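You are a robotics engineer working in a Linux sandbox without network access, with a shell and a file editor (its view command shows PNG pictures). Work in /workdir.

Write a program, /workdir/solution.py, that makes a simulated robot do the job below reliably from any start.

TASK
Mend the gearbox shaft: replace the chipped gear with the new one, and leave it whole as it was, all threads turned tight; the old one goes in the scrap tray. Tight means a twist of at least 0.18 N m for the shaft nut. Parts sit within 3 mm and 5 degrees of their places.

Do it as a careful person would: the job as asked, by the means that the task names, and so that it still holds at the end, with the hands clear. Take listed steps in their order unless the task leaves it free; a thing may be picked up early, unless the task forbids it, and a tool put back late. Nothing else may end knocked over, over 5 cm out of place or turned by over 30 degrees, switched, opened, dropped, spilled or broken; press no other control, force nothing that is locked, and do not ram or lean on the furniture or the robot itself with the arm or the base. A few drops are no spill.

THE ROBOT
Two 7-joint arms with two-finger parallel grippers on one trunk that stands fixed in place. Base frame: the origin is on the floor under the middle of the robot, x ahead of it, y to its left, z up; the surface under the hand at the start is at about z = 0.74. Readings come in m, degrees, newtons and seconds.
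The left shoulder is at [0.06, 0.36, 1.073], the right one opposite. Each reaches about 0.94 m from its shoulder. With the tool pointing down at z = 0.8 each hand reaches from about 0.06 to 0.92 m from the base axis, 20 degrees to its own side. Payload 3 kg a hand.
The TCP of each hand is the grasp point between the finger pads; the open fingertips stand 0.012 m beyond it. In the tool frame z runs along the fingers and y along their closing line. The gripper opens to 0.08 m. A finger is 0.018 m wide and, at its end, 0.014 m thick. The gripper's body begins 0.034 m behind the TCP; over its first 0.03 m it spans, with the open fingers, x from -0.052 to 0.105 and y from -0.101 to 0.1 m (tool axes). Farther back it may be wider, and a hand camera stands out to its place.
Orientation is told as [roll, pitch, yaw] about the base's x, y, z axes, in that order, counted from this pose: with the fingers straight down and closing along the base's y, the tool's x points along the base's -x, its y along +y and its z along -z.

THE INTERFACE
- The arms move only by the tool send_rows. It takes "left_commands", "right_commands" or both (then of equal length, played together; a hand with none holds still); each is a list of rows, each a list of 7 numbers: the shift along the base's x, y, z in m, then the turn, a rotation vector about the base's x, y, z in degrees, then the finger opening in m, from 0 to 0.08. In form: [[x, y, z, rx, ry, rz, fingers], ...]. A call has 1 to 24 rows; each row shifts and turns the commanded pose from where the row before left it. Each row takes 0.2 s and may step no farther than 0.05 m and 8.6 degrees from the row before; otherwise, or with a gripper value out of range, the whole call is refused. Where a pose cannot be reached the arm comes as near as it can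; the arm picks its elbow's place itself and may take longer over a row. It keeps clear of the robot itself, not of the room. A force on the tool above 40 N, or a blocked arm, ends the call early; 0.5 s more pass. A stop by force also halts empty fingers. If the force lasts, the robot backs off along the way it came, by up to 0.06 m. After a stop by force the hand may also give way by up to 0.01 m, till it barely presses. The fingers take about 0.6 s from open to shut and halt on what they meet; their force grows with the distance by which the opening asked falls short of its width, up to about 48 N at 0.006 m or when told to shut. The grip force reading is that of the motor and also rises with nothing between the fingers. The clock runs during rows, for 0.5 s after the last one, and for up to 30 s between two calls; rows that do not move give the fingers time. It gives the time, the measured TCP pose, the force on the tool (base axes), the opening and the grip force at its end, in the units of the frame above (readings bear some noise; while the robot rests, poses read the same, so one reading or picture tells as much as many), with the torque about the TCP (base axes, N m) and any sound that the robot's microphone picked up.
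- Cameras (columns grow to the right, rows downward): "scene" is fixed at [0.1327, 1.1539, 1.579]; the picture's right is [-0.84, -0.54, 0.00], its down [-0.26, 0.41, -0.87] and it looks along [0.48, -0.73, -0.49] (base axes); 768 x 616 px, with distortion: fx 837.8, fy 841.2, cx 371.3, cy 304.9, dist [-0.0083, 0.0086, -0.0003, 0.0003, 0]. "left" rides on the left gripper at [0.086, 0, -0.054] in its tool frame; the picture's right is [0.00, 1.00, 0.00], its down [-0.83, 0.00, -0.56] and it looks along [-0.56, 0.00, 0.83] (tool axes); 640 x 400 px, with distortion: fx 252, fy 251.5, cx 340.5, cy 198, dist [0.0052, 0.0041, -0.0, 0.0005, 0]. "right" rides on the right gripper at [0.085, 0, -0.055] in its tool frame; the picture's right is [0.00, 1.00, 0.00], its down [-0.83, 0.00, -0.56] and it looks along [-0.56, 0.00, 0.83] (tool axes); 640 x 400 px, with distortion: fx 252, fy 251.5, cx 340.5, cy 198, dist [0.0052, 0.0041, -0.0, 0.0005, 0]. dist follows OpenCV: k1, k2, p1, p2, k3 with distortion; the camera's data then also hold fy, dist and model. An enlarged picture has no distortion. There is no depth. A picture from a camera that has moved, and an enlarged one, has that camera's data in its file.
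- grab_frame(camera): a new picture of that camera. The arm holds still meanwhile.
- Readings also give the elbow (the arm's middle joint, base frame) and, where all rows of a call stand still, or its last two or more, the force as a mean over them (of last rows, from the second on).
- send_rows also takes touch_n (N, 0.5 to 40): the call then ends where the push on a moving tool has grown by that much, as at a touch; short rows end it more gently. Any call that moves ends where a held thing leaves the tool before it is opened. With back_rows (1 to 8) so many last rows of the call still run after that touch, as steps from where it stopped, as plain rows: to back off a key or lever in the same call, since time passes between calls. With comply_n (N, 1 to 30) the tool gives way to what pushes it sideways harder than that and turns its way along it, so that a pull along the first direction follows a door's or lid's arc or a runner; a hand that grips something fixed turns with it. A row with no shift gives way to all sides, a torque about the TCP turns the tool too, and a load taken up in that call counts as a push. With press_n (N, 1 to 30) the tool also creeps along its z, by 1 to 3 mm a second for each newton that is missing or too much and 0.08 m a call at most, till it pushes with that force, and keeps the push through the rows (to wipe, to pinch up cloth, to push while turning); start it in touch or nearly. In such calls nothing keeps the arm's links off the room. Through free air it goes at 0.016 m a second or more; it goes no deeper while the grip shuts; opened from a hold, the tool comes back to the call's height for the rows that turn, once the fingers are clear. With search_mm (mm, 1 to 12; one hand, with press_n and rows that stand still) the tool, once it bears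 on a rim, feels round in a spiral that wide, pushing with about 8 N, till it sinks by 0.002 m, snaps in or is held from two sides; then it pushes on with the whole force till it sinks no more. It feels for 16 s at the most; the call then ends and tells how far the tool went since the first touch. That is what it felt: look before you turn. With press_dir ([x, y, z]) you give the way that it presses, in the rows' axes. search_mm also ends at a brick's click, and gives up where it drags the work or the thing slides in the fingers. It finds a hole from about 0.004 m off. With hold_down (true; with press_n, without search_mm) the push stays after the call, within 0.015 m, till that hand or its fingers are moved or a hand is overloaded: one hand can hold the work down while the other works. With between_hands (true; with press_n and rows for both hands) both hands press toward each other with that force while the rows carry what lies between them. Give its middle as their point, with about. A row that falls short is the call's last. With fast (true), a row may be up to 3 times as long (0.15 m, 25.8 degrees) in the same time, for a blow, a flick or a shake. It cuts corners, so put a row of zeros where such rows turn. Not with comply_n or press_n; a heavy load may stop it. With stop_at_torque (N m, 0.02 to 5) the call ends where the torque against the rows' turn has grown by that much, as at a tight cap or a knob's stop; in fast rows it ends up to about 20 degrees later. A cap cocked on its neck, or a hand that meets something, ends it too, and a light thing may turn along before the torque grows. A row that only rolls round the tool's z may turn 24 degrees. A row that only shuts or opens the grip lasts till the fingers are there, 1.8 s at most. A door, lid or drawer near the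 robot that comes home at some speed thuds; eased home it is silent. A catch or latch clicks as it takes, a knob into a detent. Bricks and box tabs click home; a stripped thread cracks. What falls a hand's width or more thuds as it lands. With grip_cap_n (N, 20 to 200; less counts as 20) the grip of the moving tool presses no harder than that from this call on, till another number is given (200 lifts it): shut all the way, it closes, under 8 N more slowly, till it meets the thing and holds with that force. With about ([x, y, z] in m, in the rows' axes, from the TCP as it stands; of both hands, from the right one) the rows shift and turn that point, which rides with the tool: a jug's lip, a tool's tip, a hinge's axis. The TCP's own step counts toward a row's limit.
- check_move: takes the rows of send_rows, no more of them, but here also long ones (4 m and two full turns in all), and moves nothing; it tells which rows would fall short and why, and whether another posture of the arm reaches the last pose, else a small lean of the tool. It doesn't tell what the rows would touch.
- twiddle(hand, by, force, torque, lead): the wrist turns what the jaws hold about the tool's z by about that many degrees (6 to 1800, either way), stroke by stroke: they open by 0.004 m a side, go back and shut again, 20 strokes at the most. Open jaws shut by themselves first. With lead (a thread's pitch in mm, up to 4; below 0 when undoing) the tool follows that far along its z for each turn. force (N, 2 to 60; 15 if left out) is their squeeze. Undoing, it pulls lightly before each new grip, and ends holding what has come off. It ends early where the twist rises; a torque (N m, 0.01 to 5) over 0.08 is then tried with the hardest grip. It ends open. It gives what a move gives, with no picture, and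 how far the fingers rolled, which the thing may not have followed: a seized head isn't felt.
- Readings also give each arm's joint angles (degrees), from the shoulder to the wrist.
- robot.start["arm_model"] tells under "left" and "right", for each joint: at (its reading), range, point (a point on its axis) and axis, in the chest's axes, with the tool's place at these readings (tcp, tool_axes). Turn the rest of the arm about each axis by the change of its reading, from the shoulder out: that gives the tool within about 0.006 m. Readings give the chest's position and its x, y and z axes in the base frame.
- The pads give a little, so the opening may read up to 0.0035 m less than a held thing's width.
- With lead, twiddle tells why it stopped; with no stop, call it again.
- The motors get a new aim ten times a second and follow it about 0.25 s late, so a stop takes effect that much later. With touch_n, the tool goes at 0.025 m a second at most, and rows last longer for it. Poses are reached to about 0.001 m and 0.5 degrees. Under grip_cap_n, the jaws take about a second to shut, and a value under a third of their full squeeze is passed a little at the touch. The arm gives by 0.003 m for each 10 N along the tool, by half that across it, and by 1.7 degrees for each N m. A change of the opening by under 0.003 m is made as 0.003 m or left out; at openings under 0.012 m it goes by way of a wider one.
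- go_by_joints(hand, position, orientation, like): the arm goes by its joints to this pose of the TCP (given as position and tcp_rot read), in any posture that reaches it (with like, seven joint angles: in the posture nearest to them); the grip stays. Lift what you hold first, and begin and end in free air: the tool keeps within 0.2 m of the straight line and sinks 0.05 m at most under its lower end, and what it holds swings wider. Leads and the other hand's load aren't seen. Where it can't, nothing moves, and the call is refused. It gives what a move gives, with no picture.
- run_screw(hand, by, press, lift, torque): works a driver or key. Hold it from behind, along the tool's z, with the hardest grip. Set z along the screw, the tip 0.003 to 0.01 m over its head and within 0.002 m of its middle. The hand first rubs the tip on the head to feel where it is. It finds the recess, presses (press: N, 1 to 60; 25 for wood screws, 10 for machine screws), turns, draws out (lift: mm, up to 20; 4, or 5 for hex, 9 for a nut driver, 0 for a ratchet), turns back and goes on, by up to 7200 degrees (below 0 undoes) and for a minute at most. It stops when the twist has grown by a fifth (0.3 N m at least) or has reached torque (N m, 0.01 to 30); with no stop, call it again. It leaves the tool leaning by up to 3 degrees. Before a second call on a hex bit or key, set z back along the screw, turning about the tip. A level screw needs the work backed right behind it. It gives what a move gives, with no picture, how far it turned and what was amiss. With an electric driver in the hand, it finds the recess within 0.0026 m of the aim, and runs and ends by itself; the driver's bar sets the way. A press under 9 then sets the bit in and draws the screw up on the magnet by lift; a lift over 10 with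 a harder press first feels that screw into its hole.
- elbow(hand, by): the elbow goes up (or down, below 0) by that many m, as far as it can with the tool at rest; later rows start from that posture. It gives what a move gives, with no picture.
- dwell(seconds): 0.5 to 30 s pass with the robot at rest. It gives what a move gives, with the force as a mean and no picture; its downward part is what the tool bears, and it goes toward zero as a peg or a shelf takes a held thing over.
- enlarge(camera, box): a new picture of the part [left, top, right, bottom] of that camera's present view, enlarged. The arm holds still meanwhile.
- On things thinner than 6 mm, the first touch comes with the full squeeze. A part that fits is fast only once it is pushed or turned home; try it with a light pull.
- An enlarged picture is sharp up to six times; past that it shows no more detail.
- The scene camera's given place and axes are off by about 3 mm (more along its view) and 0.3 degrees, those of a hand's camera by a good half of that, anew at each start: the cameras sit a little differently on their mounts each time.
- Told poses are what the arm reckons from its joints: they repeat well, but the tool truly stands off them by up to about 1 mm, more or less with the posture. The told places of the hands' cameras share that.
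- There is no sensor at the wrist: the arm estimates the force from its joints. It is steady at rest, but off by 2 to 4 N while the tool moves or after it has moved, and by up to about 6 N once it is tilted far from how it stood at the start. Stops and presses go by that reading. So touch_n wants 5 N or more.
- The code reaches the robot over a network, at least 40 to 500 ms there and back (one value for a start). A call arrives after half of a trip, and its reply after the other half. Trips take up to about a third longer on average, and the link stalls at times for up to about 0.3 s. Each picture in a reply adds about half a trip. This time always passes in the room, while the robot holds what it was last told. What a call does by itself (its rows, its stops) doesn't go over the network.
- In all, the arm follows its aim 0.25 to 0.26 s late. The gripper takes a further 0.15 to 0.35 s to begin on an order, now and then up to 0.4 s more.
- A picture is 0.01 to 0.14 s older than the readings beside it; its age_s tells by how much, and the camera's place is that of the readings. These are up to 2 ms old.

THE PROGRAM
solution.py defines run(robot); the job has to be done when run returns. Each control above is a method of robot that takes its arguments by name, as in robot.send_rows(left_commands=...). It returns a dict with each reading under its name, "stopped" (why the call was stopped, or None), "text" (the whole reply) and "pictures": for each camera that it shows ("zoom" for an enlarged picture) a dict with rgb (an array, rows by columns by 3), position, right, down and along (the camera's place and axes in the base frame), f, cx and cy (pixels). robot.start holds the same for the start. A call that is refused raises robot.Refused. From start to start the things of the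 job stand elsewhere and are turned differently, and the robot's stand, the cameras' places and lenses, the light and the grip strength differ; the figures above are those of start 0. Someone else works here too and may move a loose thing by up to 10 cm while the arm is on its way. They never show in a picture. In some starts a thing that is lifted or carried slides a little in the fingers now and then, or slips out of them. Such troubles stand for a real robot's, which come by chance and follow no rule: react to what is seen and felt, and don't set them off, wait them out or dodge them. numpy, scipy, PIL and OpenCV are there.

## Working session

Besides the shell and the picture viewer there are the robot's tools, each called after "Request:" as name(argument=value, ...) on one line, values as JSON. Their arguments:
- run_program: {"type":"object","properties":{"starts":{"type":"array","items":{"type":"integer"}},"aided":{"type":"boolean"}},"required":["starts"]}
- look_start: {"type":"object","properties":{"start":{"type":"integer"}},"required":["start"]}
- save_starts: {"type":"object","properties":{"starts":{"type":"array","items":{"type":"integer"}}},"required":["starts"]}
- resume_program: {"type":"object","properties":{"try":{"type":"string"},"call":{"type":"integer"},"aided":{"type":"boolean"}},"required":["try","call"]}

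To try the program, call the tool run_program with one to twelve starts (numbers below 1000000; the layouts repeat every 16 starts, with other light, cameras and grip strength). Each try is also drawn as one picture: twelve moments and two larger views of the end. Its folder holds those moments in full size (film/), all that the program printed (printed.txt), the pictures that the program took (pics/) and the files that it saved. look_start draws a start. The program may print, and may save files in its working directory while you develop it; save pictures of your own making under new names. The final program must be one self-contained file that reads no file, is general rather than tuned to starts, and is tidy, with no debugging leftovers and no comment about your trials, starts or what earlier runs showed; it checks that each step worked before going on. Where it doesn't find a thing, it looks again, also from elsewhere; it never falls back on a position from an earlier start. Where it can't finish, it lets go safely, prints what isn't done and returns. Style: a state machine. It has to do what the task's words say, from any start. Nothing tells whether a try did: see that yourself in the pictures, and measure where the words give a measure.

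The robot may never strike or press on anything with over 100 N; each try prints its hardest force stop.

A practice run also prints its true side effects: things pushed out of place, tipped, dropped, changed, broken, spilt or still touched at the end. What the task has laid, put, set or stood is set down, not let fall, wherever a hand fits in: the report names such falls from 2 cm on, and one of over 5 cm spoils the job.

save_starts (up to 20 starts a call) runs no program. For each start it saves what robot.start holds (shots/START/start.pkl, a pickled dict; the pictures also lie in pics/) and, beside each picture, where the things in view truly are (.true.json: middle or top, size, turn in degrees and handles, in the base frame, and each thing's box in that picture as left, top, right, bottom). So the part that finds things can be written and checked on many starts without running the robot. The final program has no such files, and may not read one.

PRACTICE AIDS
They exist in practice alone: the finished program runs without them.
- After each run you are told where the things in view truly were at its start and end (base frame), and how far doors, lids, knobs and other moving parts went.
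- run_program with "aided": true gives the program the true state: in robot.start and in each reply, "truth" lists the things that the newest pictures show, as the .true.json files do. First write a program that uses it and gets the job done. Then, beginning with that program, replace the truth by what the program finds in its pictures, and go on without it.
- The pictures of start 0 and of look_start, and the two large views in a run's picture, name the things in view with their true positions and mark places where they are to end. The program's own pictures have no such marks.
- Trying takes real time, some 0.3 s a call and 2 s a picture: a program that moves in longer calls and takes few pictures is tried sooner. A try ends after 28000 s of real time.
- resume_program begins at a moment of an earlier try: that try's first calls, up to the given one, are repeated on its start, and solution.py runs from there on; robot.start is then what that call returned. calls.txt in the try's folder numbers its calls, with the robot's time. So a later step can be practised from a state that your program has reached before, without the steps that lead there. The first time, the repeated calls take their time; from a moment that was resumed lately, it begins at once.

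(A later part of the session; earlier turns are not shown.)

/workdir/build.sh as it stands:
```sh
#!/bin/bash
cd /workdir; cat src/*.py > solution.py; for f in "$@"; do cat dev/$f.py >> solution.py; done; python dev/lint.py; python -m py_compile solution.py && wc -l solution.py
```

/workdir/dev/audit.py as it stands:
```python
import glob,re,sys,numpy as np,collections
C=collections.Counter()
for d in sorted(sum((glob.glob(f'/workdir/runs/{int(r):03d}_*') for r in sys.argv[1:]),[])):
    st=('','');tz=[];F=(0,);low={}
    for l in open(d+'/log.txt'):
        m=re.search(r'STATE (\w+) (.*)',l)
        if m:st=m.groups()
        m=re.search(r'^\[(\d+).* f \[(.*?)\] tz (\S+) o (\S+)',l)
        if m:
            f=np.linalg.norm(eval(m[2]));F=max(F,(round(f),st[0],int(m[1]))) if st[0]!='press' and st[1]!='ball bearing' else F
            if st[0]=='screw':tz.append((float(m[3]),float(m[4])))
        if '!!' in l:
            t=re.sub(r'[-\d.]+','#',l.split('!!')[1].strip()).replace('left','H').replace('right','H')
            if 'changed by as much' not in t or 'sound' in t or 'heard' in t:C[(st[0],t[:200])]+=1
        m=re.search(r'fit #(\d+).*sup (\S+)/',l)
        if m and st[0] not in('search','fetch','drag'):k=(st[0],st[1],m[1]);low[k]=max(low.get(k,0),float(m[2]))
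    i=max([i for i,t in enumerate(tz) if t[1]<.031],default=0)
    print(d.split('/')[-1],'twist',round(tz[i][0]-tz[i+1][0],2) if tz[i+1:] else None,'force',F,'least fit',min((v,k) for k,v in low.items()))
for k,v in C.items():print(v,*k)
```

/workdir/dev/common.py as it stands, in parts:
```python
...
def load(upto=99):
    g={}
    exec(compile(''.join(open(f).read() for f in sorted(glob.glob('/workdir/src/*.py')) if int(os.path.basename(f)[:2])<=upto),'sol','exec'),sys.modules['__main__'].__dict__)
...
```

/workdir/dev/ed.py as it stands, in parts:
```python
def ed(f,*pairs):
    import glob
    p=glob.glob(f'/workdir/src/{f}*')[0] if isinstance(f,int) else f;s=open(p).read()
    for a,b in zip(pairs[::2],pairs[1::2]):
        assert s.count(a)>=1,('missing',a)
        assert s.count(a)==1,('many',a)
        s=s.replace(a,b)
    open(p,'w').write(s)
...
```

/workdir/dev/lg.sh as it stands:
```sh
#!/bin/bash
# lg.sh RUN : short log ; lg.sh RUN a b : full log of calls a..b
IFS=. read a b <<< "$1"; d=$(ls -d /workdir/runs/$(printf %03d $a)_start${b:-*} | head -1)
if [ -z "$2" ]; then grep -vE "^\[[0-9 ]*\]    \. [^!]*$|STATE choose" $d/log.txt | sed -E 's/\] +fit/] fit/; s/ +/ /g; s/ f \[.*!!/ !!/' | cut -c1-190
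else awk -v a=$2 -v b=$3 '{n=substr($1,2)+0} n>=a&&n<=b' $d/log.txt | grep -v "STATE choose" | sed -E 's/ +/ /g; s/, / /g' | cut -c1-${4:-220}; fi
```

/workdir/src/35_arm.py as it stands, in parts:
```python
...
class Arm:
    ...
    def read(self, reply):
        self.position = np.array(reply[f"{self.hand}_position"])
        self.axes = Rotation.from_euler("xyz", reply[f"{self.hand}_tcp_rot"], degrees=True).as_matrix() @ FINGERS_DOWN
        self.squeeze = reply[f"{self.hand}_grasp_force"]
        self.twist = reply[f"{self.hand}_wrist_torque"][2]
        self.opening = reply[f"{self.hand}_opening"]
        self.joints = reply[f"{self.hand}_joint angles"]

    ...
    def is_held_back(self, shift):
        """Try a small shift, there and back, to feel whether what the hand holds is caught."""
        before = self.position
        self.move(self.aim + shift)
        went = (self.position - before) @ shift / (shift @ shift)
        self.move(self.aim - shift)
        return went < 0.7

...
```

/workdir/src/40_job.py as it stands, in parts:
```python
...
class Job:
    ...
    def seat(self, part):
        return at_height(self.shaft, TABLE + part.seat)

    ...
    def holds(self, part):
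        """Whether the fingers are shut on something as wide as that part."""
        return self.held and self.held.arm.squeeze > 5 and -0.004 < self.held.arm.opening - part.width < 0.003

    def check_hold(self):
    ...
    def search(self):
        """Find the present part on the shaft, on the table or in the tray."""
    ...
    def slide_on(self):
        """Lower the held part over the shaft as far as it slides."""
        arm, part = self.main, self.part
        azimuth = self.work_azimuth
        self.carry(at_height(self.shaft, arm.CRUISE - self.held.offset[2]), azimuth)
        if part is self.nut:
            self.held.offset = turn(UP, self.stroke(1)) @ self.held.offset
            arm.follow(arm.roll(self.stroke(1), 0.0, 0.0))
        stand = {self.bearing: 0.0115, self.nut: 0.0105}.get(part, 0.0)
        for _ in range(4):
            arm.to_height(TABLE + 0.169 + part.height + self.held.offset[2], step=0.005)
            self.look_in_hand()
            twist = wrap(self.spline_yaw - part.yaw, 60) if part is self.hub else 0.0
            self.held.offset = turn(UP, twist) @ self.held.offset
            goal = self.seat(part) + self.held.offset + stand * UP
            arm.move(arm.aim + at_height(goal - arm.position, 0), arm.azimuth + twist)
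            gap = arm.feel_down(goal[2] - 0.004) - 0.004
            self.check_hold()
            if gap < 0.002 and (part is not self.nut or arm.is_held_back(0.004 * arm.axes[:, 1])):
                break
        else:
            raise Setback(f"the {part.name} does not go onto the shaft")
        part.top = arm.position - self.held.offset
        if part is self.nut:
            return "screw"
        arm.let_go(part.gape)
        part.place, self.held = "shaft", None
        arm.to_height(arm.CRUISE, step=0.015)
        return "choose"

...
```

```bash
cd /workdir && cat dev/ed.py && cat dev/rs.py && python - <<'E'
import sys; sys.path.insert(0,'dev')
from ed import *
ed(40,'''        return self.held and self.held.arm.squeeze > 5 and -0.004 < self.held.arm.opening - part.width < 0.003
''','''        corners = 0.005 * (part is self.nut and part.awry)
        return self.held and self.held.arm.squeeze > 5 and -0.004 < self.held.arm.opening - part.width < 0.003 + corners
''',
'''        stand = {self.bearing: 0.0115, self.nut: 0.0105}.get(part, 0.0)
''','''        stand = {self.bearing: 0.0115, self.nut: 0.0105}.get(part, 0.0)     # these two have to be pressed or turned
''',
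'''            if gap < 0.002 and (part is not self.nut or arm.is_held_back(0.004 * arm.axes[:, 1])):
''','''            if gap < (0.002 if stand else 0.0045) and (part is not self.nut or arm.is_held_back(0.004 * arm.axes[:, 1])):
''',
'''        part.top = arm.position - self.held.offset
        if part is self.nut:
''','''        part.top = arm.position - self.held.offset if stand else self.seat(part)
        if part is self.nut:
''')
E
./build.sh; python dev/rs.py 43.53021 | tail -30
```

```text
def ed(f,*pairs):
    import glob
    p=glob.glob(f'/workdir/src/{f}*')[0] if isinstance(f,int) else f;s=open(p).read()
    for a,b in zip(pairs[::2],pairs[1::2]):
        assert s.count(a)>=1,('missing',a)
        assert s.count(a)==1,('many',a)
        s=s.replace(a,b)
    open(p,'w').write(s)
def sub(f,name,new):
    "replace a whole def (method or function)"
    import glob,re
    p=glob.glob(f'/workdir/src/{f}*')[0];s=open(p).read()
    m=re.search(r'^( *)def '+name+r'\(.*\n(?:(?:\1 +.*)?\n)*',s,re.M);assert m,name
    tail=m.group(0)[len(m.group(0).rstrip('\n')):]
    open(p,'w').write(s[:m.start()]+(new.strip('\n')+tail if new.strip() else '')+s[m.end():])
# rs.py RUN : list ; rs.py [+devfile] RUN:CALL[:code] ...
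import sys,subprocess;sys.path.insert(0,'/workdir/dev')
from common import *
A=sys.argv[1:]
if ':' not in A[-1]:
    for r in A:print(r,';'.join(' '.join(l.split()[:3]) for l in open(rdir(r)+'/states.txt')))
    sys.exit()
subprocess.run(['/workdir/build.sh','hooks']+[a[1:] for a in A if a[0]=='+'])
for a in A:
    if a[0]=='+':continue
    r,c,*act=a.split(':',2);l=[l for l in open(rdir(r)+'/states.txt') if l.startswith(c+' ')][0].strip()
    open('/workdir/solution.py','a').write(f'_RESUME.append(({l!r}, {"".join(act)!r}))\n');print(os.path.basename(rdir(r)),*l.split()[:3])
long 1367 121
1452 solution.py
43.53021 15 sight -;24 search new_gear;27 unscrew shaft_nut;77 park shaft_nut;83 pull_off ball_bearing;90 park ball_bearing;95 pull_off synchro_hub;103 park synchro_hub;108 pull_off small_gear;113 park small_gear;119 pull_off spacer;125 park spacer;130 pull_off chipped_gear;135 scrap chipped_gear;141 fetch chipped_gear;150 scrap chipped_gear;155 search chipped_gear;160 fetch new_gear;160 drag new_gear;170 search new_gear;173 fetch new_gear;184 fetch new_gear;191 slide_on new_gear;199 fetch spacer;204 recover spacer;206 search spacer;209 fetch spacer;216 slide_on spacer;224 fetch small_gear;231 slide_on small_gear;239 fetch synchro_hub;245 slide_on synchro_hub;252 fetch ball_bearing;259 slide_on ball_bearing;266 press ball_bearing;271 fetch shaft_nut;277 slide_on shaft_nut;278 recover shaft_nut;281 search shaft_nut;286 fetch shaft_nut;292 recover shaft_nut;296 search shaft_nut;301 fetch shaft_nut;306 recover shaft_nut;310 search shaft_nut;315 fetch shaft_nut;321 recover shaft_nut;325 search shaft_nut;330 fetch shaft_nut;336 recover shaft_nut;340 search shaft_nut;345 fetch shaft_nut;351 recover shaft_nut;355 search shaft_nut;360 fetch shaft_nut;365 recover shaft_nut;369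 search shaft_nut;374 fetch shaft_nut;379 recover shaft_nut;383 search shaft_nut;388 fetch shaft_nut;394 recover shaft_nut;398 search shaft_nut;403 fetch shaft_nut;408 recover shaft_nut;412 search shaft_nut;417 fetch shaft_nut;423 recover shaft_nut;427 search shaft_nut;432 fetch shaft_nut;437 recover shaft_nut;441 search shaft_nut;451 fetch shaft_nut;457 recover shaft_nut;461 search shaft_nut;468 fetch shaft_nut;473 recover shaft_nut;477 search shaft_nut;482 fetch shaft_nut;488 recover shaft_nut;492 search shaft_nut;499 fetch shaft_nut;504 recover shaft_nut;508 search shaft_nut;565 give_up shaft_nut;567 finish shaft_nut
```

```bash
cd /workdir && python - <<'E'
import sys; sys.path.insert(0,'dev')
from ed import *
ed(40,'''.get(part, 0.0)     # these two have to be pressed or turned
''','''.get(part, 0.0)     # left to be pressed or turned
        leeway = 0.002 if stand else 0.0045
''','if gap < (0.002 if stand else 0.0045) and','if gap < leeway and')
E
python dev/rs.py '43.53021:286' '43.53003:181'
```

```text
1539 solution.py
043_start53021 286 fetch shaft_nut
043_start53003 181 slide_on new_gear
```

Request:
resume_program(try="043_start53021", call=286)

```text
start 53021: the program ran to its end; ended at 701 s after 87 calls; force stops 0; side effects: none; picture: runs/044_start53021/film.png
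truly, at the start (base frame, m): large gear middle [0.77, 0.17, 0.778], turned -90.0 degrees; synchro hub middle [0.77, 0.17, 0.795], turned -90.0 degrees; brass synchro ring middle [0.77, 0.17, 0.805], turned -90.0 degrees; new gear middle [0.864, 0.095, 0.751], turned 8.0 degrees; black spacer middle [0.77, 0.17, 0.831], turned -90.0 degrees; small gear middle [0.77, 0.17, 0.849], turned -90.0 degrees; brass synchro ring middle [0.77, 0.17, 0.856], turned -90.0 degrees; synchro hub middle [0.77, 0.17, 0.866], turned -90.0 degrees; ball bearing middle [0.77, 0.17, 0.88], turned -90.0 degrees; shaft nut middle [0.77, 0.17, 0.895], turned -90.0 degrees; chipped gear middle [0.77, 0.17, 0.813], turned -90.0 degrees; scrap tray top [0.82, -0.13, 0.744], turned -90.0 degrees; scrap tray middle [0.82, -0.13, 0.755], turned -90.0 degrees
truly, at the end (base frame, m): large gear middle [0.77, 0.17, 0.778], turned -90.0 degrees; synchro hub middle [0.77, 0.17, 0.795], turned -90.0 degrees; brass synchro ring middle [0.77, 0.17, 0.805], turned -90.0 degrees; new gear middle [0.77, 0.17, 0.813], turned 35.0 degrees; black spacer middle [0.77, 0.17, 0.831], turned -90.0 degrees; small gear middle [0.77, 0.17, 0.849], turned -85.0 degrees; brass synchro ring middle [0.77, 0.169, 0.856], turned -85.0 degrees; synchro hub middle [0.77, 0.17, 0.866], turned -90.0 degrees; ball bearing middle [0.77, 0.17, 0.88], turned -102.0 degrees; shaft nut middle [0.77, 0.17, 0.895], turned 109.0 degrees; chipped gear middle [0.821, -0.132, 0.755], turned -143.0 degrees; scrap tray top [0.82, -0.13, 0.744], turned -90.0 degrees; leaflet middle [0.923, 0.467, 0.873], turned -78.0 degrees; top left locker door middle [0.804, -0.651, 1.357], turned to 0.0 degrees (shut 0.0, open 105.0)
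truly, parts that move: top left locker door turns from 0 (shut) to 105 (open) degrees: 0 at the start, 0 to 0 on the way, 0 at the end
Done
calls 373 sim 701 real 336
```

```bash
cd /workdir && dev/lg.sh 44.53021 | head -60; python dev/audit.py 44
```

```text
[286 0] STATE fetch shaft nut
[292 539] STATE lay_flat shaft nut
[294 546] . l 11 d [ 0. 0. -41.] 0.0 p [0.6199 0.2049 0.7577] !! stopped in row 11 (left hand): the force on the tool changed by as much as was asked; the commanded pose now lies on the row'
[306 573] STATE search shaft nut
[309 578] fit #1 shaft nut [0.6221 0.2038 0.7557] moved [ 2.1 -1.2 -7.3] yaw 8.9 lean 0.0 sup 0.39/0.21 
[310 578] fit #2 shaft nut [0.6208 0.2036 0.7519] moved [-0.5 -0.3 -1.1] yaw 8.7 lean 0.0 sup 0.68/0.52 
[310 578] fit #2 shaft nut [0.6208 0.2036 0.7519] moved [ -3.5 0.2 -11.1] yaw 8.7 lean 0.0 sup 0.68/0.52 
[310 578] fit #2 shaft nut [0.626 0.2015 0.7703] moved [-1.2 -1.5 -2.2] yaw 9.1 lean 0.0 sup 0.38/0.32 
[310 578] fit #2 shaft nut [0.6208 0.2036 0.752 ] moved [-0.6 -0.3 -1.5] yaw 8.6 lean 0.0 sup 0.67/0.48 
[310 578] STATE fetch shaft nut
[313 584] fit #3 shaft nut [0.6201 0.2035 0.7524] moved [-1. -0. -0.6] yaw 8.5 lean 0.0 sup 0.67/0.64 
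[313 584] fit #3 shaft nut [0.6201 0.2035 0.7524] moved [-1. -0. -0.6] yaw 8.5 lean 0.0 sup 0.67/0.64 
[313 584] fit #3 shaft nut [0.6201 0.2035 0.7524] moved [-2.7 -1.4 -3.1] yaw 8.5 lean 0.0 sup 0.67/0.61 
[313 584] fit #3 shaft nut [0.6201 0.2035 0.7524] moved [0.6 1.3 1.9] yaw 8.6 lean 0.0 sup 0.67/0.62 
[317 591] STATE slide_on shaft nut
[321 598] fit #4 shaft nut [0.7715 0.1714 0.9214] moved [ 0.5 0.8 -0.3] yaw 349.7 lean 0.2 sup 0.83/0.75 
[323 601] . l 5 d [ 0. -0. -14.2] 0.0 p [0.7701 0.169 0.9128] !! stopped in row 5 (left hand): the force on the tool changed by as much as was asked; the commanded pose now lies on the row's
[325 602] STATE screw shaft nut
[363 684] . l 11 d [ 0. 0. -1.] -240.0 p [0.7711 0.175 0.9028] !! stopped in row 2 (left hand): the torque grew by the amount asked; the commanded pose is now the measured one
[372 698] fit #5 shaft nut [0.771 0.1707 0.9016] moved [ 0.4 0.5 -0.2] yaw 49.3 lean 0.0 sup 0.91/0.84 
[372 698] STATE finish shaft nut
044_start53021 twist 0.61 force (17, 'slide_on', 324) least fit (0.83, ('slide_on', 'shaft nut', '4'))
1 screw stopped in row # (H hand): the torque grew by the amount asked; the commanded pose is now the measured one
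```

Request:
resume_program(try="043_start53003", call=181)

```text
start 53003: the program ran to its end; ended at 1043 s after 299 calls; force stops 0; side effects: none; picture: runs/045_start53003/film.png
truly, at the start (base frame, m): large gear middle [0.77, 0.17, 0.778], turned -90.0 degrees; synchro hub middle [0.77, 0.17, 0.795], turned -90.0 degrees; brass synchro ring middle [0.77, 0.17, 0.805], turned -90.0 degrees; new gear middle [0.8, 0.017, 0.751], turned 116.0 degrees; black spacer middle [0.77, 0.17, 0.831], turned -90.0 degrees; small gear middle [0.77, 0.17, 0.849], turned -90.0 degrees; brass synchro ring middle [0.77, 0.17, 0.856], turned -90.0 degrees; synchro hub middle [0.77, 0.17, 0.866], turned -90.0 degrees; ball bearing middle [0.77, 0.17, 0.88], turned -90.0 degrees; shaft nut middle [0.77, 0.17, 0.895], turned -90.0 degrees; chipped gear middle [0.77, 0.17, 0.813], turned -90.0 degrees; scrap tray top [0.82, -0.13, 0.744], turned -90.0 degrees
truly, at the end (base frame, m): large gear middle [0.77, 0.17, 0.778], turned -90.0 degrees; synchro hub middle [0.77, 0.17, 0.795], turned -90.0 degrees; brass synchro ring middle [0.77, 0.17, 0.805], turned -90.0 degrees; new gear middle [0.77, 0.17, 0.813], turned 125.0 degrees; black spacer middle [0.77, 0.17, 0.831], turned -84.0 degrees; small gear middle [0.77, 0.17, 0.849], turned -115.0 degrees; brass synchro ring middle [0.77, 0.171, 0.856], turned -115.0 degrees; synchro hub middle [0.77, 0.17, 0.866], turned -90.0 degrees; ball bearing middle [0.77, 0.17, 0.88], turned -68.0 degrees; shaft nut middle [0.77, 0.17, 0.895], turned -130.0 degrees; chipped gear middle [0.82, -0.131, 0.755], turned -139.0 degrees; scrap tray top [0.82, -0.13, 0.744], turned -90.0 degrees; leaflet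 middle [0.903, 0.503, 0.873], turned -100.0 degrees; top left locker door middle [0.804, -0.651, 1.357], turned to 0.0 degrees (shut 0.0, open 105.0)
truly, parts that move: top left locker door turns from 0 (shut) to 105 (open) degrees: 0 at the start, 0 to 0 on the way, 0 at the end
press: the bearing is not home
slide_on: the shaft nut does not go onto the shaft
slide_on: the shaft nut does not go onto the shaft
slide_on: the shaft nut does not go onto the shaft
screw: the nut is tight but not down
Done
calls 480 sim 1043 real 1427
```

```bash
cd /workdir; dev/lg.sh 45.53003 | cut -c1-150 | grep -v "!!" | head -120
```

```text
[181 0] STATE slide_on new gear
[184 433] fit #1 new gear [0.7708 0.1686 0.9338] moved [-0.2 -0.5 2.7] yaw 6.4 lean 0.0 sup 0.97/0.95 
[191 453] STATE fetch spacer
[194 457] fit #2 spacer [0.6356 0.2359 0.7566] moved [0.6 0.9 2.6] yaw 0.0 lean 0.0 sup 0.84/0.68 
[194 457] fit #2 spacer [0.6356 0.2359 0.7566] moved [0.6 0.9 2.6] yaw 0.0 lean 0.0 sup 0.84/0.68 
[194 457] fit #2 spacer [0.6356 0.2359 0.7566] moved [ 0. 0.7 -1.1] yaw 0.0 lean 0.0 sup 0.84/0.68 
[194 457] fit #2 spacer [0.6356 0.2359 0.7566] moved [1.1 1. 6.3] yaw 0.0 lean 0.0 sup 0.84/0.68 
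[198 465] STATE slide_on spacer
[201 470] fit #3 spacer [0.7708 0.1695 0.9254] moved [0.6 0. 2.8] yaw 0.0 lean 0.0 sup 0.91/0.86 
[207 486] STATE fetch small gear
[210 491] fit #4 small gear [0.6943 0.3241 0.7662] moved [-0.7 -0.9 4. ] yaw 0.0 lean 0.0 sup 0.95/0.89 
[210 491] fit #4 small gear [0.6943 0.3241 0.7662] moved [-0.7 -0.9 4. ] yaw 0.0 lean 0.0 sup 0.95/0.89 
[210 491] fit #4 small gear [0.6943 0.3241 0.7662] moved [-1. -1.4 0.5] yaw 0.0 lean 0.0 sup 0.96/0.91 
[210 491] fit #4 small gear [0.6943 0.3241 0.7662] moved [-0.3 -0.4 7.4] yaw 0.0 lean 0.0 sup 0.96/0.91 
[210 491] fit #4 small gear [0.6928 0.3231 0.7598] moved [-2.2 -1.9 -2.4] yaw 1.9 lean -0.0 sup 0.53/0.39 
[210 491] fit #4 small gear [0.6928 0.3231 0.7598] moved [-2.2 -1.9 -2.4] yaw 1.9 lean -0.0 sup 0.53/0.39 
[210 491] fit #4 small gear [0.6939 0.3234 0.7619] moved [-1.5 -2.1 -3.8] yaw 13.1 lean 0.0 sup 0.62/0.23 
[210 491] fit #4 small gear [0.6939 0.3234 0.762 ] moved [-0.8 -1.1 3.2] yaw 13.1 lean 0.0 sup 0.62/0.25 
[210 491] fit #4 small gear [0.695 0.325 0.7724] moved [-0. -0. 10.2] yaw 1.9 lean 0.0 sup 0.70/0.39 
[210 491] fit #4 small gear [0.695 0.325 0.7724] moved [-0. -0. 10.2] yaw 1.9 lean 0.0 sup 0.70/0.39 
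[210 491] fit #4 small gear [0.695 0.325 0.7724] moved [-0.4 -0.5 6.7] yaw 1.9 lean 0.0 sup 0.65/0.30 
[210 491] fit #4 small gear [0.6931 0.3224 0.7549] moved [-1.6 -2.2 -3.8] yaw 13.1 lean 0.0 sup 0.66/0.32 
[214 499] fit #5 small gear [0.6936 0.3248 0.7648] moved [-0.1 0.9 2.6] yaw 0.0 lean 0.0 sup 0.98/0.96 
[214 499] fit #5 small gear [0.6936 0.3248 0.7648] moved [-0.8 0.7 -1.4] yaw 0.0 lean 0.0 sup 0.98/0.96 
[214 499] fit #5 small gear [0.6936 0.3248 0.7647] moved [-1.3 0.6 -4.9] yaw 0.0 lean 0.0 sup 0.98/0.96 
[214 499] fit #5 small gear [0.6936 0.3248 0.7648] moved [-0.2 0.9 2.1] yaw 0.0 lean 0.0 sup 0.98/0.96 
[214 499] fit #5 small gear [0.6925 0.3245 0.7579] moved [-1.2 0.6 -4.3] yaw 11.2 lean 0.0 sup 0.64/0.29 
[214 499] fit #5 small gear [0.6939 0.3248 0.7667] moved [-0.5 0.7 0.6] yaw 11.2 lean 0.0 sup 0.60/0.20 
[214 499] fit #5 small gear [0.6937 0.3248 0.7658] moved [-1.2 0.6 -3.9] yaw 7.5 lean 0.0 sup 0.67/0.34 
[214 499] fit #5 small gear [0.6925 0.3245 0.758 ] moved [-1.3 0.6 -4.7] yaw 11.2 lean 0.0 sup 0.63/0.27 
[214 499] fit #5 small gear [0.6923 0.3245 0.7566] moved [-1.4 0.6 -5.6] yaw 13.1 lean 0.0 sup 0.65/0.30 
[214 499] fit #5 small gear [0.6946 0.325 0.7713] moved [0.3 0.9 5.1] yaw 1.9 lean 0.0 sup 0.74/0.48 
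[214 499] fit #5 small gear [0.6946 0.325 0.7709] moved [-0.3 0.8 1.2] yaw 3.8 lean -0.0 sup 0.64/0.29 
[214 499] fit #5 small gear [0.6923 0.3245 0.7565] moved [-1.5 0.6 -6.2] yaw 13.1 lean 0.0 sup 0.67/0.34 
[218 507] fit #6 small gear [0.6943 0.3242 0.7662] moved [ 1.1 -0.6 4. ] yaw 0.0 lean 0.0 sup 0.92/0.84 
[218 507] fit #6 small gear [0.6943 0.3242 0.7662] moved [ 1.1 -0.6 4. ] yaw 0.0 lean 0.0 sup 0.92/0.84 
[218 507] fit #6 small gear [0.6943 0.3242 0.7662] moved [ 0.8 -1. 0.5] yaw 0.0 lean 0.0 sup 0.92/0.84 
[218 507] fit #6 small gear [0.6943 0.3242 0.7662] moved [ 1.5 -0.1 7.5] yaw 0.0 lean 0.0 sup 0.93/0.86 
[218 507] fit #6 small gear [0.6939 0.3236 0.7622] moved [ 0.7 -1.2 -0. ] yaw 13.1 lean 0.0 sup 0.60/0.20 
[218 507] fit #6 small gear [0.6939 0.3236 0.7622] moved [ 0.7 -1.2 -0. ] yaw 13.1 lean 0.0 sup 0.60/0.20 
[218 507] fit #6 small gear [0.6939 0.3235 0.7621] moved [ 0.4 -1.7 -3.6] yaw 13.1 lean 0.0 sup 0.60/0.20 
[218 507] fit #6 small gear [0.6937 0.3233 0.7603] moved [ 0.9 -1. 1.6] yaw 13.1 lean 0.0 sup 0.61/0.21 
[218 507] fit #6 small gear [0.6948 0.3249 0.7715] moved [1.6 0.1 9.3] yaw 1.9 lean 0.0 sup 0.69/0.38 
[218 507] fit #6 small gear [0.6948 0.3249 0.7715] moved [1.6 0.1 9.3] yaw 1.9 lean 0.0 sup 0.69/0.38 
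[218 507] fit #6 small gear [0.6948 0.3249 0.7718] moved [ 1.3 -0.3 6.2] yaw 1.9 lean 0.0 sup 0.68/0.36 
[218 507] fit #6 small gear [0.6931 0.3225 0.7548] moved [ 0.3 -1.8 -3.9] yaw 13.1 lean 0.0 sup 0.65/0.30 
[222 516] STATE slide_on small gear
[225 521] fit #7 small gear [0.7715 0.1697 0.9316] moved [0.7 0. 0.4] yaw -0.0 lean 0.0 sup 0.79/0.57 
[231 537] STATE fetch synchro hub
[234 541] fit #8 synchro hub [0.6064 0.3823 0.7616] moved [ 1.4 -2.7 3.6] yaw 0.0 lean 0.0 sup 0.76/0.61 
[234 541] fit #8 synchro hub [0.6064 0.3823 0.7616] moved [ 1.4 -2.7 3.6] yaw 0.0 lean 0.0 sup 0.76/0.61 
[234 541] fit #8 synchro hub [0.6064 0.3823 0.7616] moved [ 0.9 -3.1 0. ] yaw 0.0 lean 0.0 sup 0.76/0.61 
[234 541] fit #8 synchro hub [0.6064 0.3823 0.7616] moved [ 1.9 -2.4 7.2] yaw 0.0 lean 0.0 sup 0.76/0.61 
[236 544] fit #9 synchro hub [0.606 0.3823 0.7617] moved [0. 0.3 3.7] yaw 0.0 lean 0.0 sup 0.73/0.54 
[236 544] fit #9 synchro hub [0.606 0.3823 0.7617] moved [-0.4 0. 0.1] yaw 0.0 lean 0.0 sup 0.72/0.52 
[236 544] fit #9 synchro hub [0.606 0.3823 0.7617] moved [-0.9 -0.3 -3.5] yaw 0.0 lean 0.0 sup 0.72/0.54 
[236 544] fit #9 synchro hub [0.606 0.3823 0.7617] moved [0. 0.3 3.7] yaw 0.0 lean 0.0 sup 0.73/0.54 
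[240 552] STATE slide_on synchro hub
[243 558] fit #10 synchro hub [0.7713 0.1692 0.9275] moved [ 0.2 -0.4 -0.1] yaw 0.0 lean 0.0 sup 0.85/0.70 
[248 570] STATE fetch ball bearing
[251 575] fit #11 ball bearing [0.7329 0.4396 0.7579] moved [ 1.3 -0.7 2.9] yaw 0.0 lean 0.0 sup 1.00/1.00 
[251 575] fit #11 ball bearing [0.7329 0.4396 0.7579] moved [ 1.3 -0.7 2.9] yaw 0.0 lean 0.0 sup 1.00/1.00 
[251 575] fit #11 ball bearing [0.7329 0.4396 0.7579] moved [ 0.9 -0.8 -0.9] yaw 0.0 lean 0.0 sup 1.00/1.00 
[251 575] fit #11 ball bearing [0.7329 0.4396 0.7579] moved [ 1.6 -0.5 6.6] yaw -0.0 lean 0.0 sup 1.00/1.00 
[256 588] fit #12 ball bearing [0.6346 0.2355 0.7925] moved [0.4 0. 2.5] yaw -0.0 lean -2.2 sup 1.00/1.00 
[260 598] STATE fetch ball bearing
[263 602] fit #13 ball bearing [0.6339 0.2384 0.7558] moved [-1.1 3.4 0.8] yaw -0.0 lean 0.0 sup 1.00/1.00 
[263 602] fit #13 ball bearing [0.6339 0.2384 0.7558] moved [-1.1 3.4 0.8] yaw -0.0 lean 0.0 sup 1.00/1.00 
[263 602] fit #13 ball bearing [0.6339 0.2384 0.7558] moved [-3.2 2.8 -1.7] yaw 0.0 lean 0.0 sup 1.00/1.00 
[263 602] fit #13 ball bearing [0.6339 0.2384 0.7558] moved [1.1 4. 3.4] yaw -0.0 lean 0.0 sup 1.00/1.00 
[267 611] STATE slide_on ball bearing
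[270 616] fit #14 ball bearing [0.771 0.1692 0.9256] moved [ 0.5 -0.2 1.9] yaw 0.0 lean 0.1 sup 0.98/0.96 
[274 625] STATE press ball bearing
[279 636] fit #15 ball bearing [0.7712 0.1684 0.8904] moved [ 0.7 -1.2 0.4] yaw 0.0 lean 0.0 sup 1.00/1.00 
[279 636] SETBACK the bearing is not home
[279 636] STATE recover ball bearing
[281 639] STATE search ball bearing
[285 648] STATE fetch shaft nut
[288 655] fit #16 shaft nut [0.7253 0.5204 0.7563] moved [0.8 0.9 3.3] yaw 37.9 lean 0.0 sup 0.67/0.52 
[288 655] fit #16 shaft nut [0.7253 0.5204 0.7563] moved [0.8 0.9 3.3] yaw 37.9 lean 0.0 sup 0.67/0.52 
[288 655] fit #16 shaft nut [0.7253 0.5204 0.7564] moved [ 2.2 -0.9 0.8] yaw 38.0 lean 0.0 sup 0.66/0.50 
[288 655] fit #16 shaft nut [0.7253 0.5204 0.7564] moved [-0.6 2.7 5.9] yaw 38.0 lean 0.0 sup 0.65/0.48 
[291 663] STATE slide_on shaft nut
[295 673] fit #17 shaft nut [0.7709 0.1686 0.9211] moved [ 0.3 -0.1 0.1] yaw 349.5 lean 1.0 sup 0.76/0.48 
[300 680] fit #18 shaft nut [0.7707 0.1699 0.9216] moved [-0.3 -0.4 -0.1] yaw 349.9 lean 1.2 sup 0.73/0.36 
[305 687] fit #19 shaft nut [0.7708 0.1699 0.9217] moved [-0. 0.3 -0.4] yaw 349.9 lean 1.3 sup 0.76/0.45 
[310 694] fit #20 shaft nut [0.7696 0.1699 0.9217] moved [ 0.1 -0.2 0.1] yaw 349.9 lean 1.4 sup 0.74/0.39 
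[313 699] SETBACK the shaft nut does not go onto the shaft
[313 699] STATE recover shaft nut
[318 712] fit #21 shaft nut [0.6355 0.235 0.7859] moved [ 0. -1. -1.8] yaw 112.2 lean 3.6 sup 0.74/0.70 
[322 722] STATE fetch shaft nut
[325 726] fit #22 shaft nut [0.6346 0.235 0.7535] moved [-0.4 -0. 0.5] yaw 53.1 lean 0.0 sup 0.59/0.34 
[325 726] fit #22 shaft nut [0.6346 0.235 0.7535] moved [-0.4 -0. 0.5] yaw 53.1 lean 0.0 sup 0.59/0.34 
[325 726] fit #22 shaft nut [0.6345 0.235 0.7533] moved [-2.6 -0.9 -2.2] yaw 52.8 lean 0.0 sup 0.62/0.38 
[325 726] fit #22 shaft nut [0.6346 0.235 0.7536] moved [1.7 0.8 3.1] yaw 53.0 lean 0.0 sup 0.60/0.36 
[329 736] STATE slide_on shaft nut
[333 744] fit #23 shaft nut [0.7699 0.1685 0.9228] moved [-0.2 -1.4 2.1] yaw 350.4 lean 0.8 sup 0.80/0.59 
[338 751] fit #24 shaft nut [0.7706 0.1698 0.9213] moved [-0.1 0.5 -0.7] yaw 350.3 lean 0.8 sup 0.77/0.50 
[343 758] fit #25 shaft nut [0.7703 0.1697 0.9216] moved [ 0. -0.3 0.1] yaw 350.2 lean 0.9 sup 0.80/0.57 
[348 765] fit #26 shaft nut [0.7705 0.1696 0.9224] moved [-0. 0.2 1. ] yaw 350.3 lean 1.1 sup 0.80/0.54 
[351 770] SETBACK the shaft nut does not go onto the shaft
[351 770] STATE recover shaft nut
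[356 784] fit #27 shaft nut [0.6365 0.2356 0.785 ] moved [ 1.3 0.6 -2.6] yaw 111.8 lean -1.6 sup 0.74/0.70 
[360 794] STATE fetch shaft nut
[363 798] fit #28 shaft nut [0.6346 0.2357 0.7532] moved [-0.4 0.7 0.2] yaw 52.4 lean 0.0 sup 0.63/0.39 
[363 798] fit #28 shaft nut [0.6346 0.2357 0.7532] moved [-0.4 0.7 0.2] yaw 52.4 lean 0.0 sup 0.63/0.39 
[363 798] fit #28 shaft nut [0.6347 0.2357 0.7533] moved [-2.4 -0.1 -2.2] yaw 52.5 lean 0.0 sup 0.61/0.39 
[363 798] fit #28 shaft nut [0.6346 0.2357 0.7532] moved [1.7 1.5 2.8] yaw 52.5 lean 0.0 sup 0.64/0.41 
[367 807] STATE slide_on shaft nut
[371 815] fit #29 shaft nut [0.7701 0.1689 0.9233] moved [-0.2 -1. 2.1] yaw 350.1 lean 0.5 sup 0.80/0.55 
[376 822] fit #30 shaft nut [0.7708 0.1701 0.9212] moved [ 0.1 -0.1 0.1] yaw 350.2 lean 0.6 sup 0.82/0.61 
[381 829] fit #31 shaft nut [0.7702 0.1695 0.9212] moved [-0.1 0.1 -0.7] yaw 350.2 lean 0.8 sup 0.80/0.61 
[386 835] fit #32 shaft nut [0.7701 0.1694 0.9222] moved [-0.2 0.2 0.8] yaw 350.2 lean 0.9 sup 0.79/0.54 
[389 841] SETBACK the shaft nut does not go onto the shaft
[389 841] STATE recover shaft nut
[394 855] fit #33 shaft nut [0.6352 0.2351 0.7876] moved [ 0.4 0.3 -0.1] yaw 112.4 lean 0.8 sup 0.80/0.70 
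[398 864] STATE fetch shaft nut
[401 869] fit #34 shaft nut [0.6338 0.2349 0.7529] moved [-1.2 -0.1 -0.1] yaw 52.6 lean 0.0 sup 0.61/0.36 
[401 869] fit #34 shaft nut [0.6338 0.2349 0.7529] moved [-1.2 -0.1 -0.1] yaw 52.6 lean 0.0 sup 0.61/0.36 
[401 869] fit #34 shaft nut [0.6339 0.2349 0.753 ] moved [-3.2 -0.9 -2.6] yaw 52.5 lean 0.0 sup 0.61/0.36 
```

```bash
cd /workdir && dev/lg.sh 43.53003 | cut -c1-150 | grep -v "!!" | head -50; grep -h " shaft \[" runs/0{36,37,38,40,43}_*/log.txt | sed -E 's/ +/ /g' | cut -d' ' -f3- | column -c 200
```

```text
[0 0] STATE survey 
[9 22] fit #3 ball bearing [0.7703 0.1728 0.8753] moved [ -4.7 2.8 -11.7] yaw 0.0 lean 0.0 sup 1.00/1.00 
[15 32] STATE sight 
[18 41] fit #7 ball bearing [0.7744 0.1678 0.8831] moved [ 4.1 -5. 7.8] yaw 0.0 lean 0.0 sup 0.62/0.62 
[20 46] fit #8 ball bearing [0.7687 0.1655 0.8821] moved [-1.7 -7.4 6.8] yaw 0.0 lean 0.0 sup 0.64/0.64 
[22 50] fit #9 ball bearing [0.7664 0.1719 0.8819] moved [-3.9 -1. 6.6] yaw 0.0 lean 0.0 sup 0.66/0.66 
[24 53] fit #10 ball bearing [0.77 0.1727 0.8814] moved [-0.3 -0.2 6.1] yaw 0.0 lean 0.0 sup 0.93/0.93 
[24 53] shaft [0.7704 0.1696 0.8869] mount [ 3.1439 3.1317 -4.521 ] left
[24 53] STATE search new gear
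[30 69] fit #12 new gear [0.8001 0.0172 0.7668] moved [-4.9 7.2 -5.5] yaw 6.4 lean 0.0 sup 0.27/0.00 
[31 69] fit #13 new gear [0.7996 0.0174 0.7614] moved [-0.4 0.1 -0.9] yaw 6.4 lean 0.0 sup 0.99/0.98 
[31 69] fit #13 new gear [0.7996 0.0174 0.7614] moved [ -0.5 0.1 -10.9] yaw 6.4 lean 0.0 sup 0.99/0.98 
[31 69] fit #13 new gear [0.7995 0.0172 0.7965] moved [-0.8 -0. 14.5] yaw 1.6 lean 0.0 sup 0.39/0.12 
[31 69] fit #13 new gear [0.7996 0.0174 0.7614] moved [-0.4 0.1 -1.2] yaw 6.4 lean 0.0 sup 0.99/0.98 
[31 69] fit #13 new gear [0.7997 0.0174 0.7704] moved [-0.4 0.1 8.1] yaw 6.4 lean 0.0 sup 0.99/0.98 
[31 69] fit #13 new gear [0.7997 0.0174 0.7705] moved [-0.5 0.1 -1.8] yaw 6.4 lean 0.0 sup 0.99/0.98 
[31 69] fit #13 new gear [0.7996 0.0173 0.7704] moved [ -0.7 0.1 -11.6] yaw 6.4 lean 0.0 sup 0.75/0.52 
[31 69] fit #13 new gear [0.7997 0.0174 0.7704] moved [-0.3 0.1 7.8] yaw 6.4 lean 0.0 sup 0.99/0.98 
[31 69] STATE unscrew shaft nut
[33 76] fit #14 shaft nut [0.7708 0.1697 0.9035] moved [0.3 0.1 2.5] yaw 30.1 lean 0.0 sup 0.94/0.88 
[81 186] STATE park shaft nut
[83 195] SETBACK the shaft nut is not in the fingers
[83 195] STATE recover shaft nut
[86 202] STATE search shaft nut
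[88 204] fit #15 shaft nut [0.7219 0.5163 0.7099] moved [ 6.3 -22.8 -53.1] yaw 39.0 lean 0.0 sup 0.42/0.00 
[89 204] fit #16 shaft nut [0.7245 0.5195 0.7529] moved [ 0.1 -0.4 -0.1] yaw 38.6 lean 0.0 sup 0.82/0.54 
[89 204] fit #16 shaft nut [0.7245 0.5195 0.7529] moved [ -0.5 -1.3 -10.1] yaw 38.6 lean 0.0 sup 0.82/0.52 
[89 204] fit #16 shaft nut [0.7245 0.5195 0.7528] moved [ -1.1 -2.1 -20. ] yaw 38.6 lean 0.0 sup 0.85/0.61 
[89 204] fit #16 shaft nut [0.7245 0.5195 0.7528] moved [ 0.1 -0.4 -0.3] yaw 38.7 lean 0.0 sup 0.85/0.61 
[89 204] STATE pull_off ball bearing
[96 228] STATE park ball bearing
[97 232] SETBACK the ball bearing is not in the fingers
[97 232] STATE recover ball bearing
[100 239] STATE search ball bearing
[102 241] fit #17 ball bearing [0.7315 0.4402 0.7524] moved [ 56.7 -21.2 -12.6] yaw 0.0 lean 0.0 sup 0.80/0.73 
[103 241] fit #18 ball bearing [0.7315 0.44 0.7524] moved [-0.3 -0.5 -2.6] yaw 0.0 lean 0.0 sup 1.00/1.00 
[103 241] fit #18 ball bearing [0.7315 0.44 0.7524] moved [ -0.9 -1.6 -12.6] yaw 0.0 lean 0.0 sup 1.00/1.00 
[103 241] fit #18 ball bearing [0.7315 0.44 0.7524] moved [ -1.5 -2.6 -22.2] yaw -0.0 lean 0.0 sup 1.00/1.00 
[103 241] fit #18 ball bearing [0.7315 0.44 0.7524] moved [-0.3 -0.5 -2.9] yaw 0.0 lean 0.0 sup 1.00/1.00 
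[103 241] STATE pull_off synchro hub
[105 247] fit #19 synchro hub [0.7708 0.17 0.8768] moved [0.4 0.4 1.8] yaw 0.0 lean 0.0 sup 0.59/0.18 
[111 261] STATE park synchro hub
[113 266] fit #20 synchro hub [0.6049 0.3846 0.793 ] moved [ 0.4 -0.5 0.9] yaw 0.0 lean 0.0 sup 0.79/0.66 
[117 275] STATE pull_off small gear
[122 290] STATE park small gear
[124 294] fit #21 small gear [0.6947 0.324 0.7986] moved [-0.1 -0.1 0.9] yaw -0.0 lean 0.0 sup 0.87/0.73 
[128 303] STATE pull_off spacer
[133 318] STATE park spacer
[135 322] fit #22 spacer [0.6357 0.2344 0.7895] moved [ 0.7 -0.4 -0.2] yaw 0.0 lean 0.0 sup 0.85/0.75 
[139 332] STATE pull_off chipped gearbash: column: command not found
```

```bash
cd /workdir && cat > dev/zerr.py <<'E'
import re,glob,sys,collections,numpy as np
keys={('unscrew','shaft nut'):.901,('pull_off','synchro hub'):.875,('fetch','spacer'):.754,('fetch','small gear'):.7622,('fetch','synchro hub'):.758,('fetch','ball bearing'):.755,('fetch','shaft nut'):.753,('press','ball bearing'):.887,('screw','shaft nut'):.901}
lo=int(sys.argv[1]) if len(sys.argv)>1 else 36
rows=[];names=[]
for d in sorted(glob.glob('runs/0[3-9]*_start*')):
    if int(d[5:8])<lo: continue
    try: L=open(d+'/log.txt').read().split('\n')
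    except: continue
    if 'STATE survey' not in L[0]: continue
    r={};st=None;mount=None
    for l in L:
        m=re.search(r'STATE (\w+) ?(.*)',l)
        if m: st=(m[1],m[2]); continue
        m=re.search(r'mount \[([^\]]*)\]',l)
        if m: mount=[float(x) for x in m[1].split()]
        m=re.search(r'fit #\d+ [a-z ]+ \[([^\]]*)\] moved.*sup ([\d.]+)',l)
        if m and st in keys and st not in r: r[st]=(float(m[1].split()[2])-keys[st])*1000
    rows.append([r.get(k,np.nan) for k in keys]+mount);names.append(d[5:8]+'.'+d[14:])
R=np.array(rows);R[abs(R)>7]=np.nan
np.set_printoptions(precision=1,suppress=True,linewidth=200)
print([k[0][:3]+' '+k[1][-5:] for k in keys])
for n,r in zip(names,R):
    if np.nanmax(abs(r[:9]))>1.9: print(n.ljust(11),r)
np.set_printoptions(precision=2)
print('mean',np.nanmean(R,0));print('sd',np.nanstd(R,0))
for j in (0,1,5,7):
    D=R[:,:9]-R[:,[j]];print('minus col',j,'mean',np.nanmean(D,0),'sd',np.nanstd(D,0))
E
python dev/zerr.py
```

```text
['uns t nut', 'pul o hub', 'fet pacer', 'fet  gear', 'fet o hub', 'fet aring', 'fet t nut', 'pre aring', 'scr t nut']
036.96      [ 1.3  0.8 -0.5 -0.1  2.8 -0.2 -0.1  0.5  1.3  0.6  1.1 -1.6]
038.31005   [ 0.  -0.3 -2.  -1.  -1.1 -0.8 -0.5 -0.8  0.  -2.3  0.8  4.8]
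038.31007   [ 0.7 -0.1 -1.3 -0.6  2.1 -0.3 -0.5 -0.1  0.6  0.   1.4 -0.7]
038.31009   [ 0.8  0.  -1.9 -1.4 -0.6 -0.9 -0.7 -0.2  0.1  0.9  2.1  1.5]
043.53003   [ 2.5  1.8  0.4  2.1  1.6  0.8  1.2  1.2  1.6  3.1  3.1 -4.5]
043.53007   [ 1.6  1.8 -0.6  0.3  0.4  0.3  0.4  0.9  2.   2.   3.7 -2. ]
043.53021   [ 0.8  0.3 -5.  -0.6 -0.6 -0.7 -0.4  0.1  nan  0.3 -0.1 -2.4]
043.53027   [ 0.4 -0.9 -2.2 -0.3 -1.2 -1.2 -1.3 -0.7  0.4  1.3  1.5  1.1]
mean [ 0.7   0.03 -1.12 -0.38 -0.38 -0.34 -0.22 -0.21  0.72  0.12  1.19 -0.38]
sd [0.42 0.64 0.7  0.51 0.77 0.35 0.47 0.42 0.37 1.52 1.17 1.88]
minus col 0 mean [ 0.   -0.67 -1.83 -1.09 -1.09 -1.05 -0.94 -0.92  0.01] sd [0.   0.46 0.71 0.41 0.61 0.42 0.45 0.29 0.33]
minus col 1 mean [ 0.67  0.   -1.15 -0.42 -0.41 -0.37 -0.26 -0.24  0.69] sd [0.46 0.   0.79 0.57 0.62 0.5  0.53 0.48 0.49]
minus col 5 mean [ 1.05  0.37 -0.78 -0.05 -0.04  0.    0.11  0.13  1.05] sd [0.42 0.5  0.58 0.4  0.66 0.   0.36 0.41 0.34]
minus col 7 mean [ 0.92  0.24 -0.91 -0.18 -0.17 -0.13 -0.02  0.    0.93] sd [0.29 0.48 0.69 0.38 0.57 0.41 0.41 0.   0.29]
```

```bash
cd /workdir && ls runs/043_start53003 runs/043_start53003/pics | head -30; cat dev/pv.py; cat dev/common.py
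```

```text
runs/043_start53003:
calls.txt
film.png
fits.txt
log.txt
printed.txt
solution.py
states.txt
# pv.py cols width RUN:k,k,k ...
import sys;sys.path.insert(0,'/workdir/dev')
from common import *
if os.path.exists('/workdir/v/b.png'):os.remove('/workdir/v/b.png')
cols,w=int(sys.argv[1]),int(sys.argv[2]);ims=[];L=[]
for a in sys.argv[3:]:
    r,ks=a.split(':')
    for k in ks.split(','):
        f=sorted(glob.glob(rdir(r)+'/film/*'))[int(k[1:])] if k[0]=='f' else picfile(r,int(k))
        im=cv2.imread(f)[...,::-1];ims.append(cv2.resize(im,(w,im.shape[0]*w//im.shape[1]),interpolation=cv2.INTER_AREA));L.append(r+':'+k)
sheet(ims,cols,'/workdir/v/b.png',L)
import glob,json,pickle,os,sys,re
def load(upto=99):
    g={}
    exec(compile(''.join(open(f).read() for f in sorted(glob.glob('/workdir/src/*.py')) if int(os.path.basename(f)[:2])<=upto),'sol','exec'),sys.modules['__main__'].__dict__)
import numpy as np,cv2
np.set_printoptions(precision=4,suppress=True,linewidth=200)
def pic(f):
    f=f.replace('.png','')
    d=json.load(open(f+'.json'));d['rgb']=cv2.imread(f+'.png')[...,::-1];return d
def start(n): return pickle.load(open(f'/workdir/shots/{n}/start.pkl','rb'))
def sheet(ims,cols,out='v/a.png',labels=None):
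    ims=[np.ascontiguousarray(np.clip(i,0,255).astype(np.uint8)) for i in ims]
    ims=[np.ascontiguousarray(np.dstack([i]*3)) if i.ndim==2 else i for i in ims]
    if labels:
        for i,l in zip(ims,labels):cv2.putText(i,str(l),(3,14),0,.45,(255,255,0),1)
    h=max(i.shape[0] for i in ims);w=max(i.shape[1] for i in ims);ims=[np.pad(i,((0,h-i.shape[0]+2),(0,w-i.shape[1]+2),(0,0))) for i in ims]
    while len(ims)%cols:ims.append(ims[0]*0)
    cv2.imwrite(out,np.vstack([np.hstack(ims[i:i+cols]) for i in range(0,len(ims),cols)])[...,::-1])
def rdir(r):
    a,_,b=str(r).partition('.');return sorted(glob.glob(f'/workdir/runs/{int(a):03d}_start{b or "*"}'))[0]
def picfile(r,k):
    fs=sorted((f for f in glob.glob(rdir(r)+'/pics/*.png') if not os.path.basename(f).startswith('000')),key=lambda f:int(os.path.basename(f).split('_')[0]))
    return fs[k-1]
def mount(r):
    m=re.search(r'mount \[(.*?)\]',open(rdir(r)+'/log.txt').read());return np.array(m.group(1).split(),float)/1000
CAM=np.array([[0,1,0],[-.8267,0,-.5626],[-.5626,0,.8267]])
def RV(r,k,m=None):
    v=sys.modules['__main__'].View(pic(picfile(r,k)));v.eye=v.eye+v.axes@CAM@(mount(m or r));return v
def job_at(r,call):
    import io,zlib,base64
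    G=sys.modules['__main__'].__dict__
    class U(pickle.Unpickler):
        def persistent_load(s,k):return None if k=='robot' else G[k]
    l=[l for l in open(rdir(r)+'/states.txt') if l.startswith(f'{call} ')][0]
    j=G['Job'].__new__(G['Job']);j.__dict__.update(U(io.BytesIO(zlib.decompress(base64.b64decode(l.split()[3])))).load());return jls: cannot access 'runs/043_start53003/pics': No such file or directory
```

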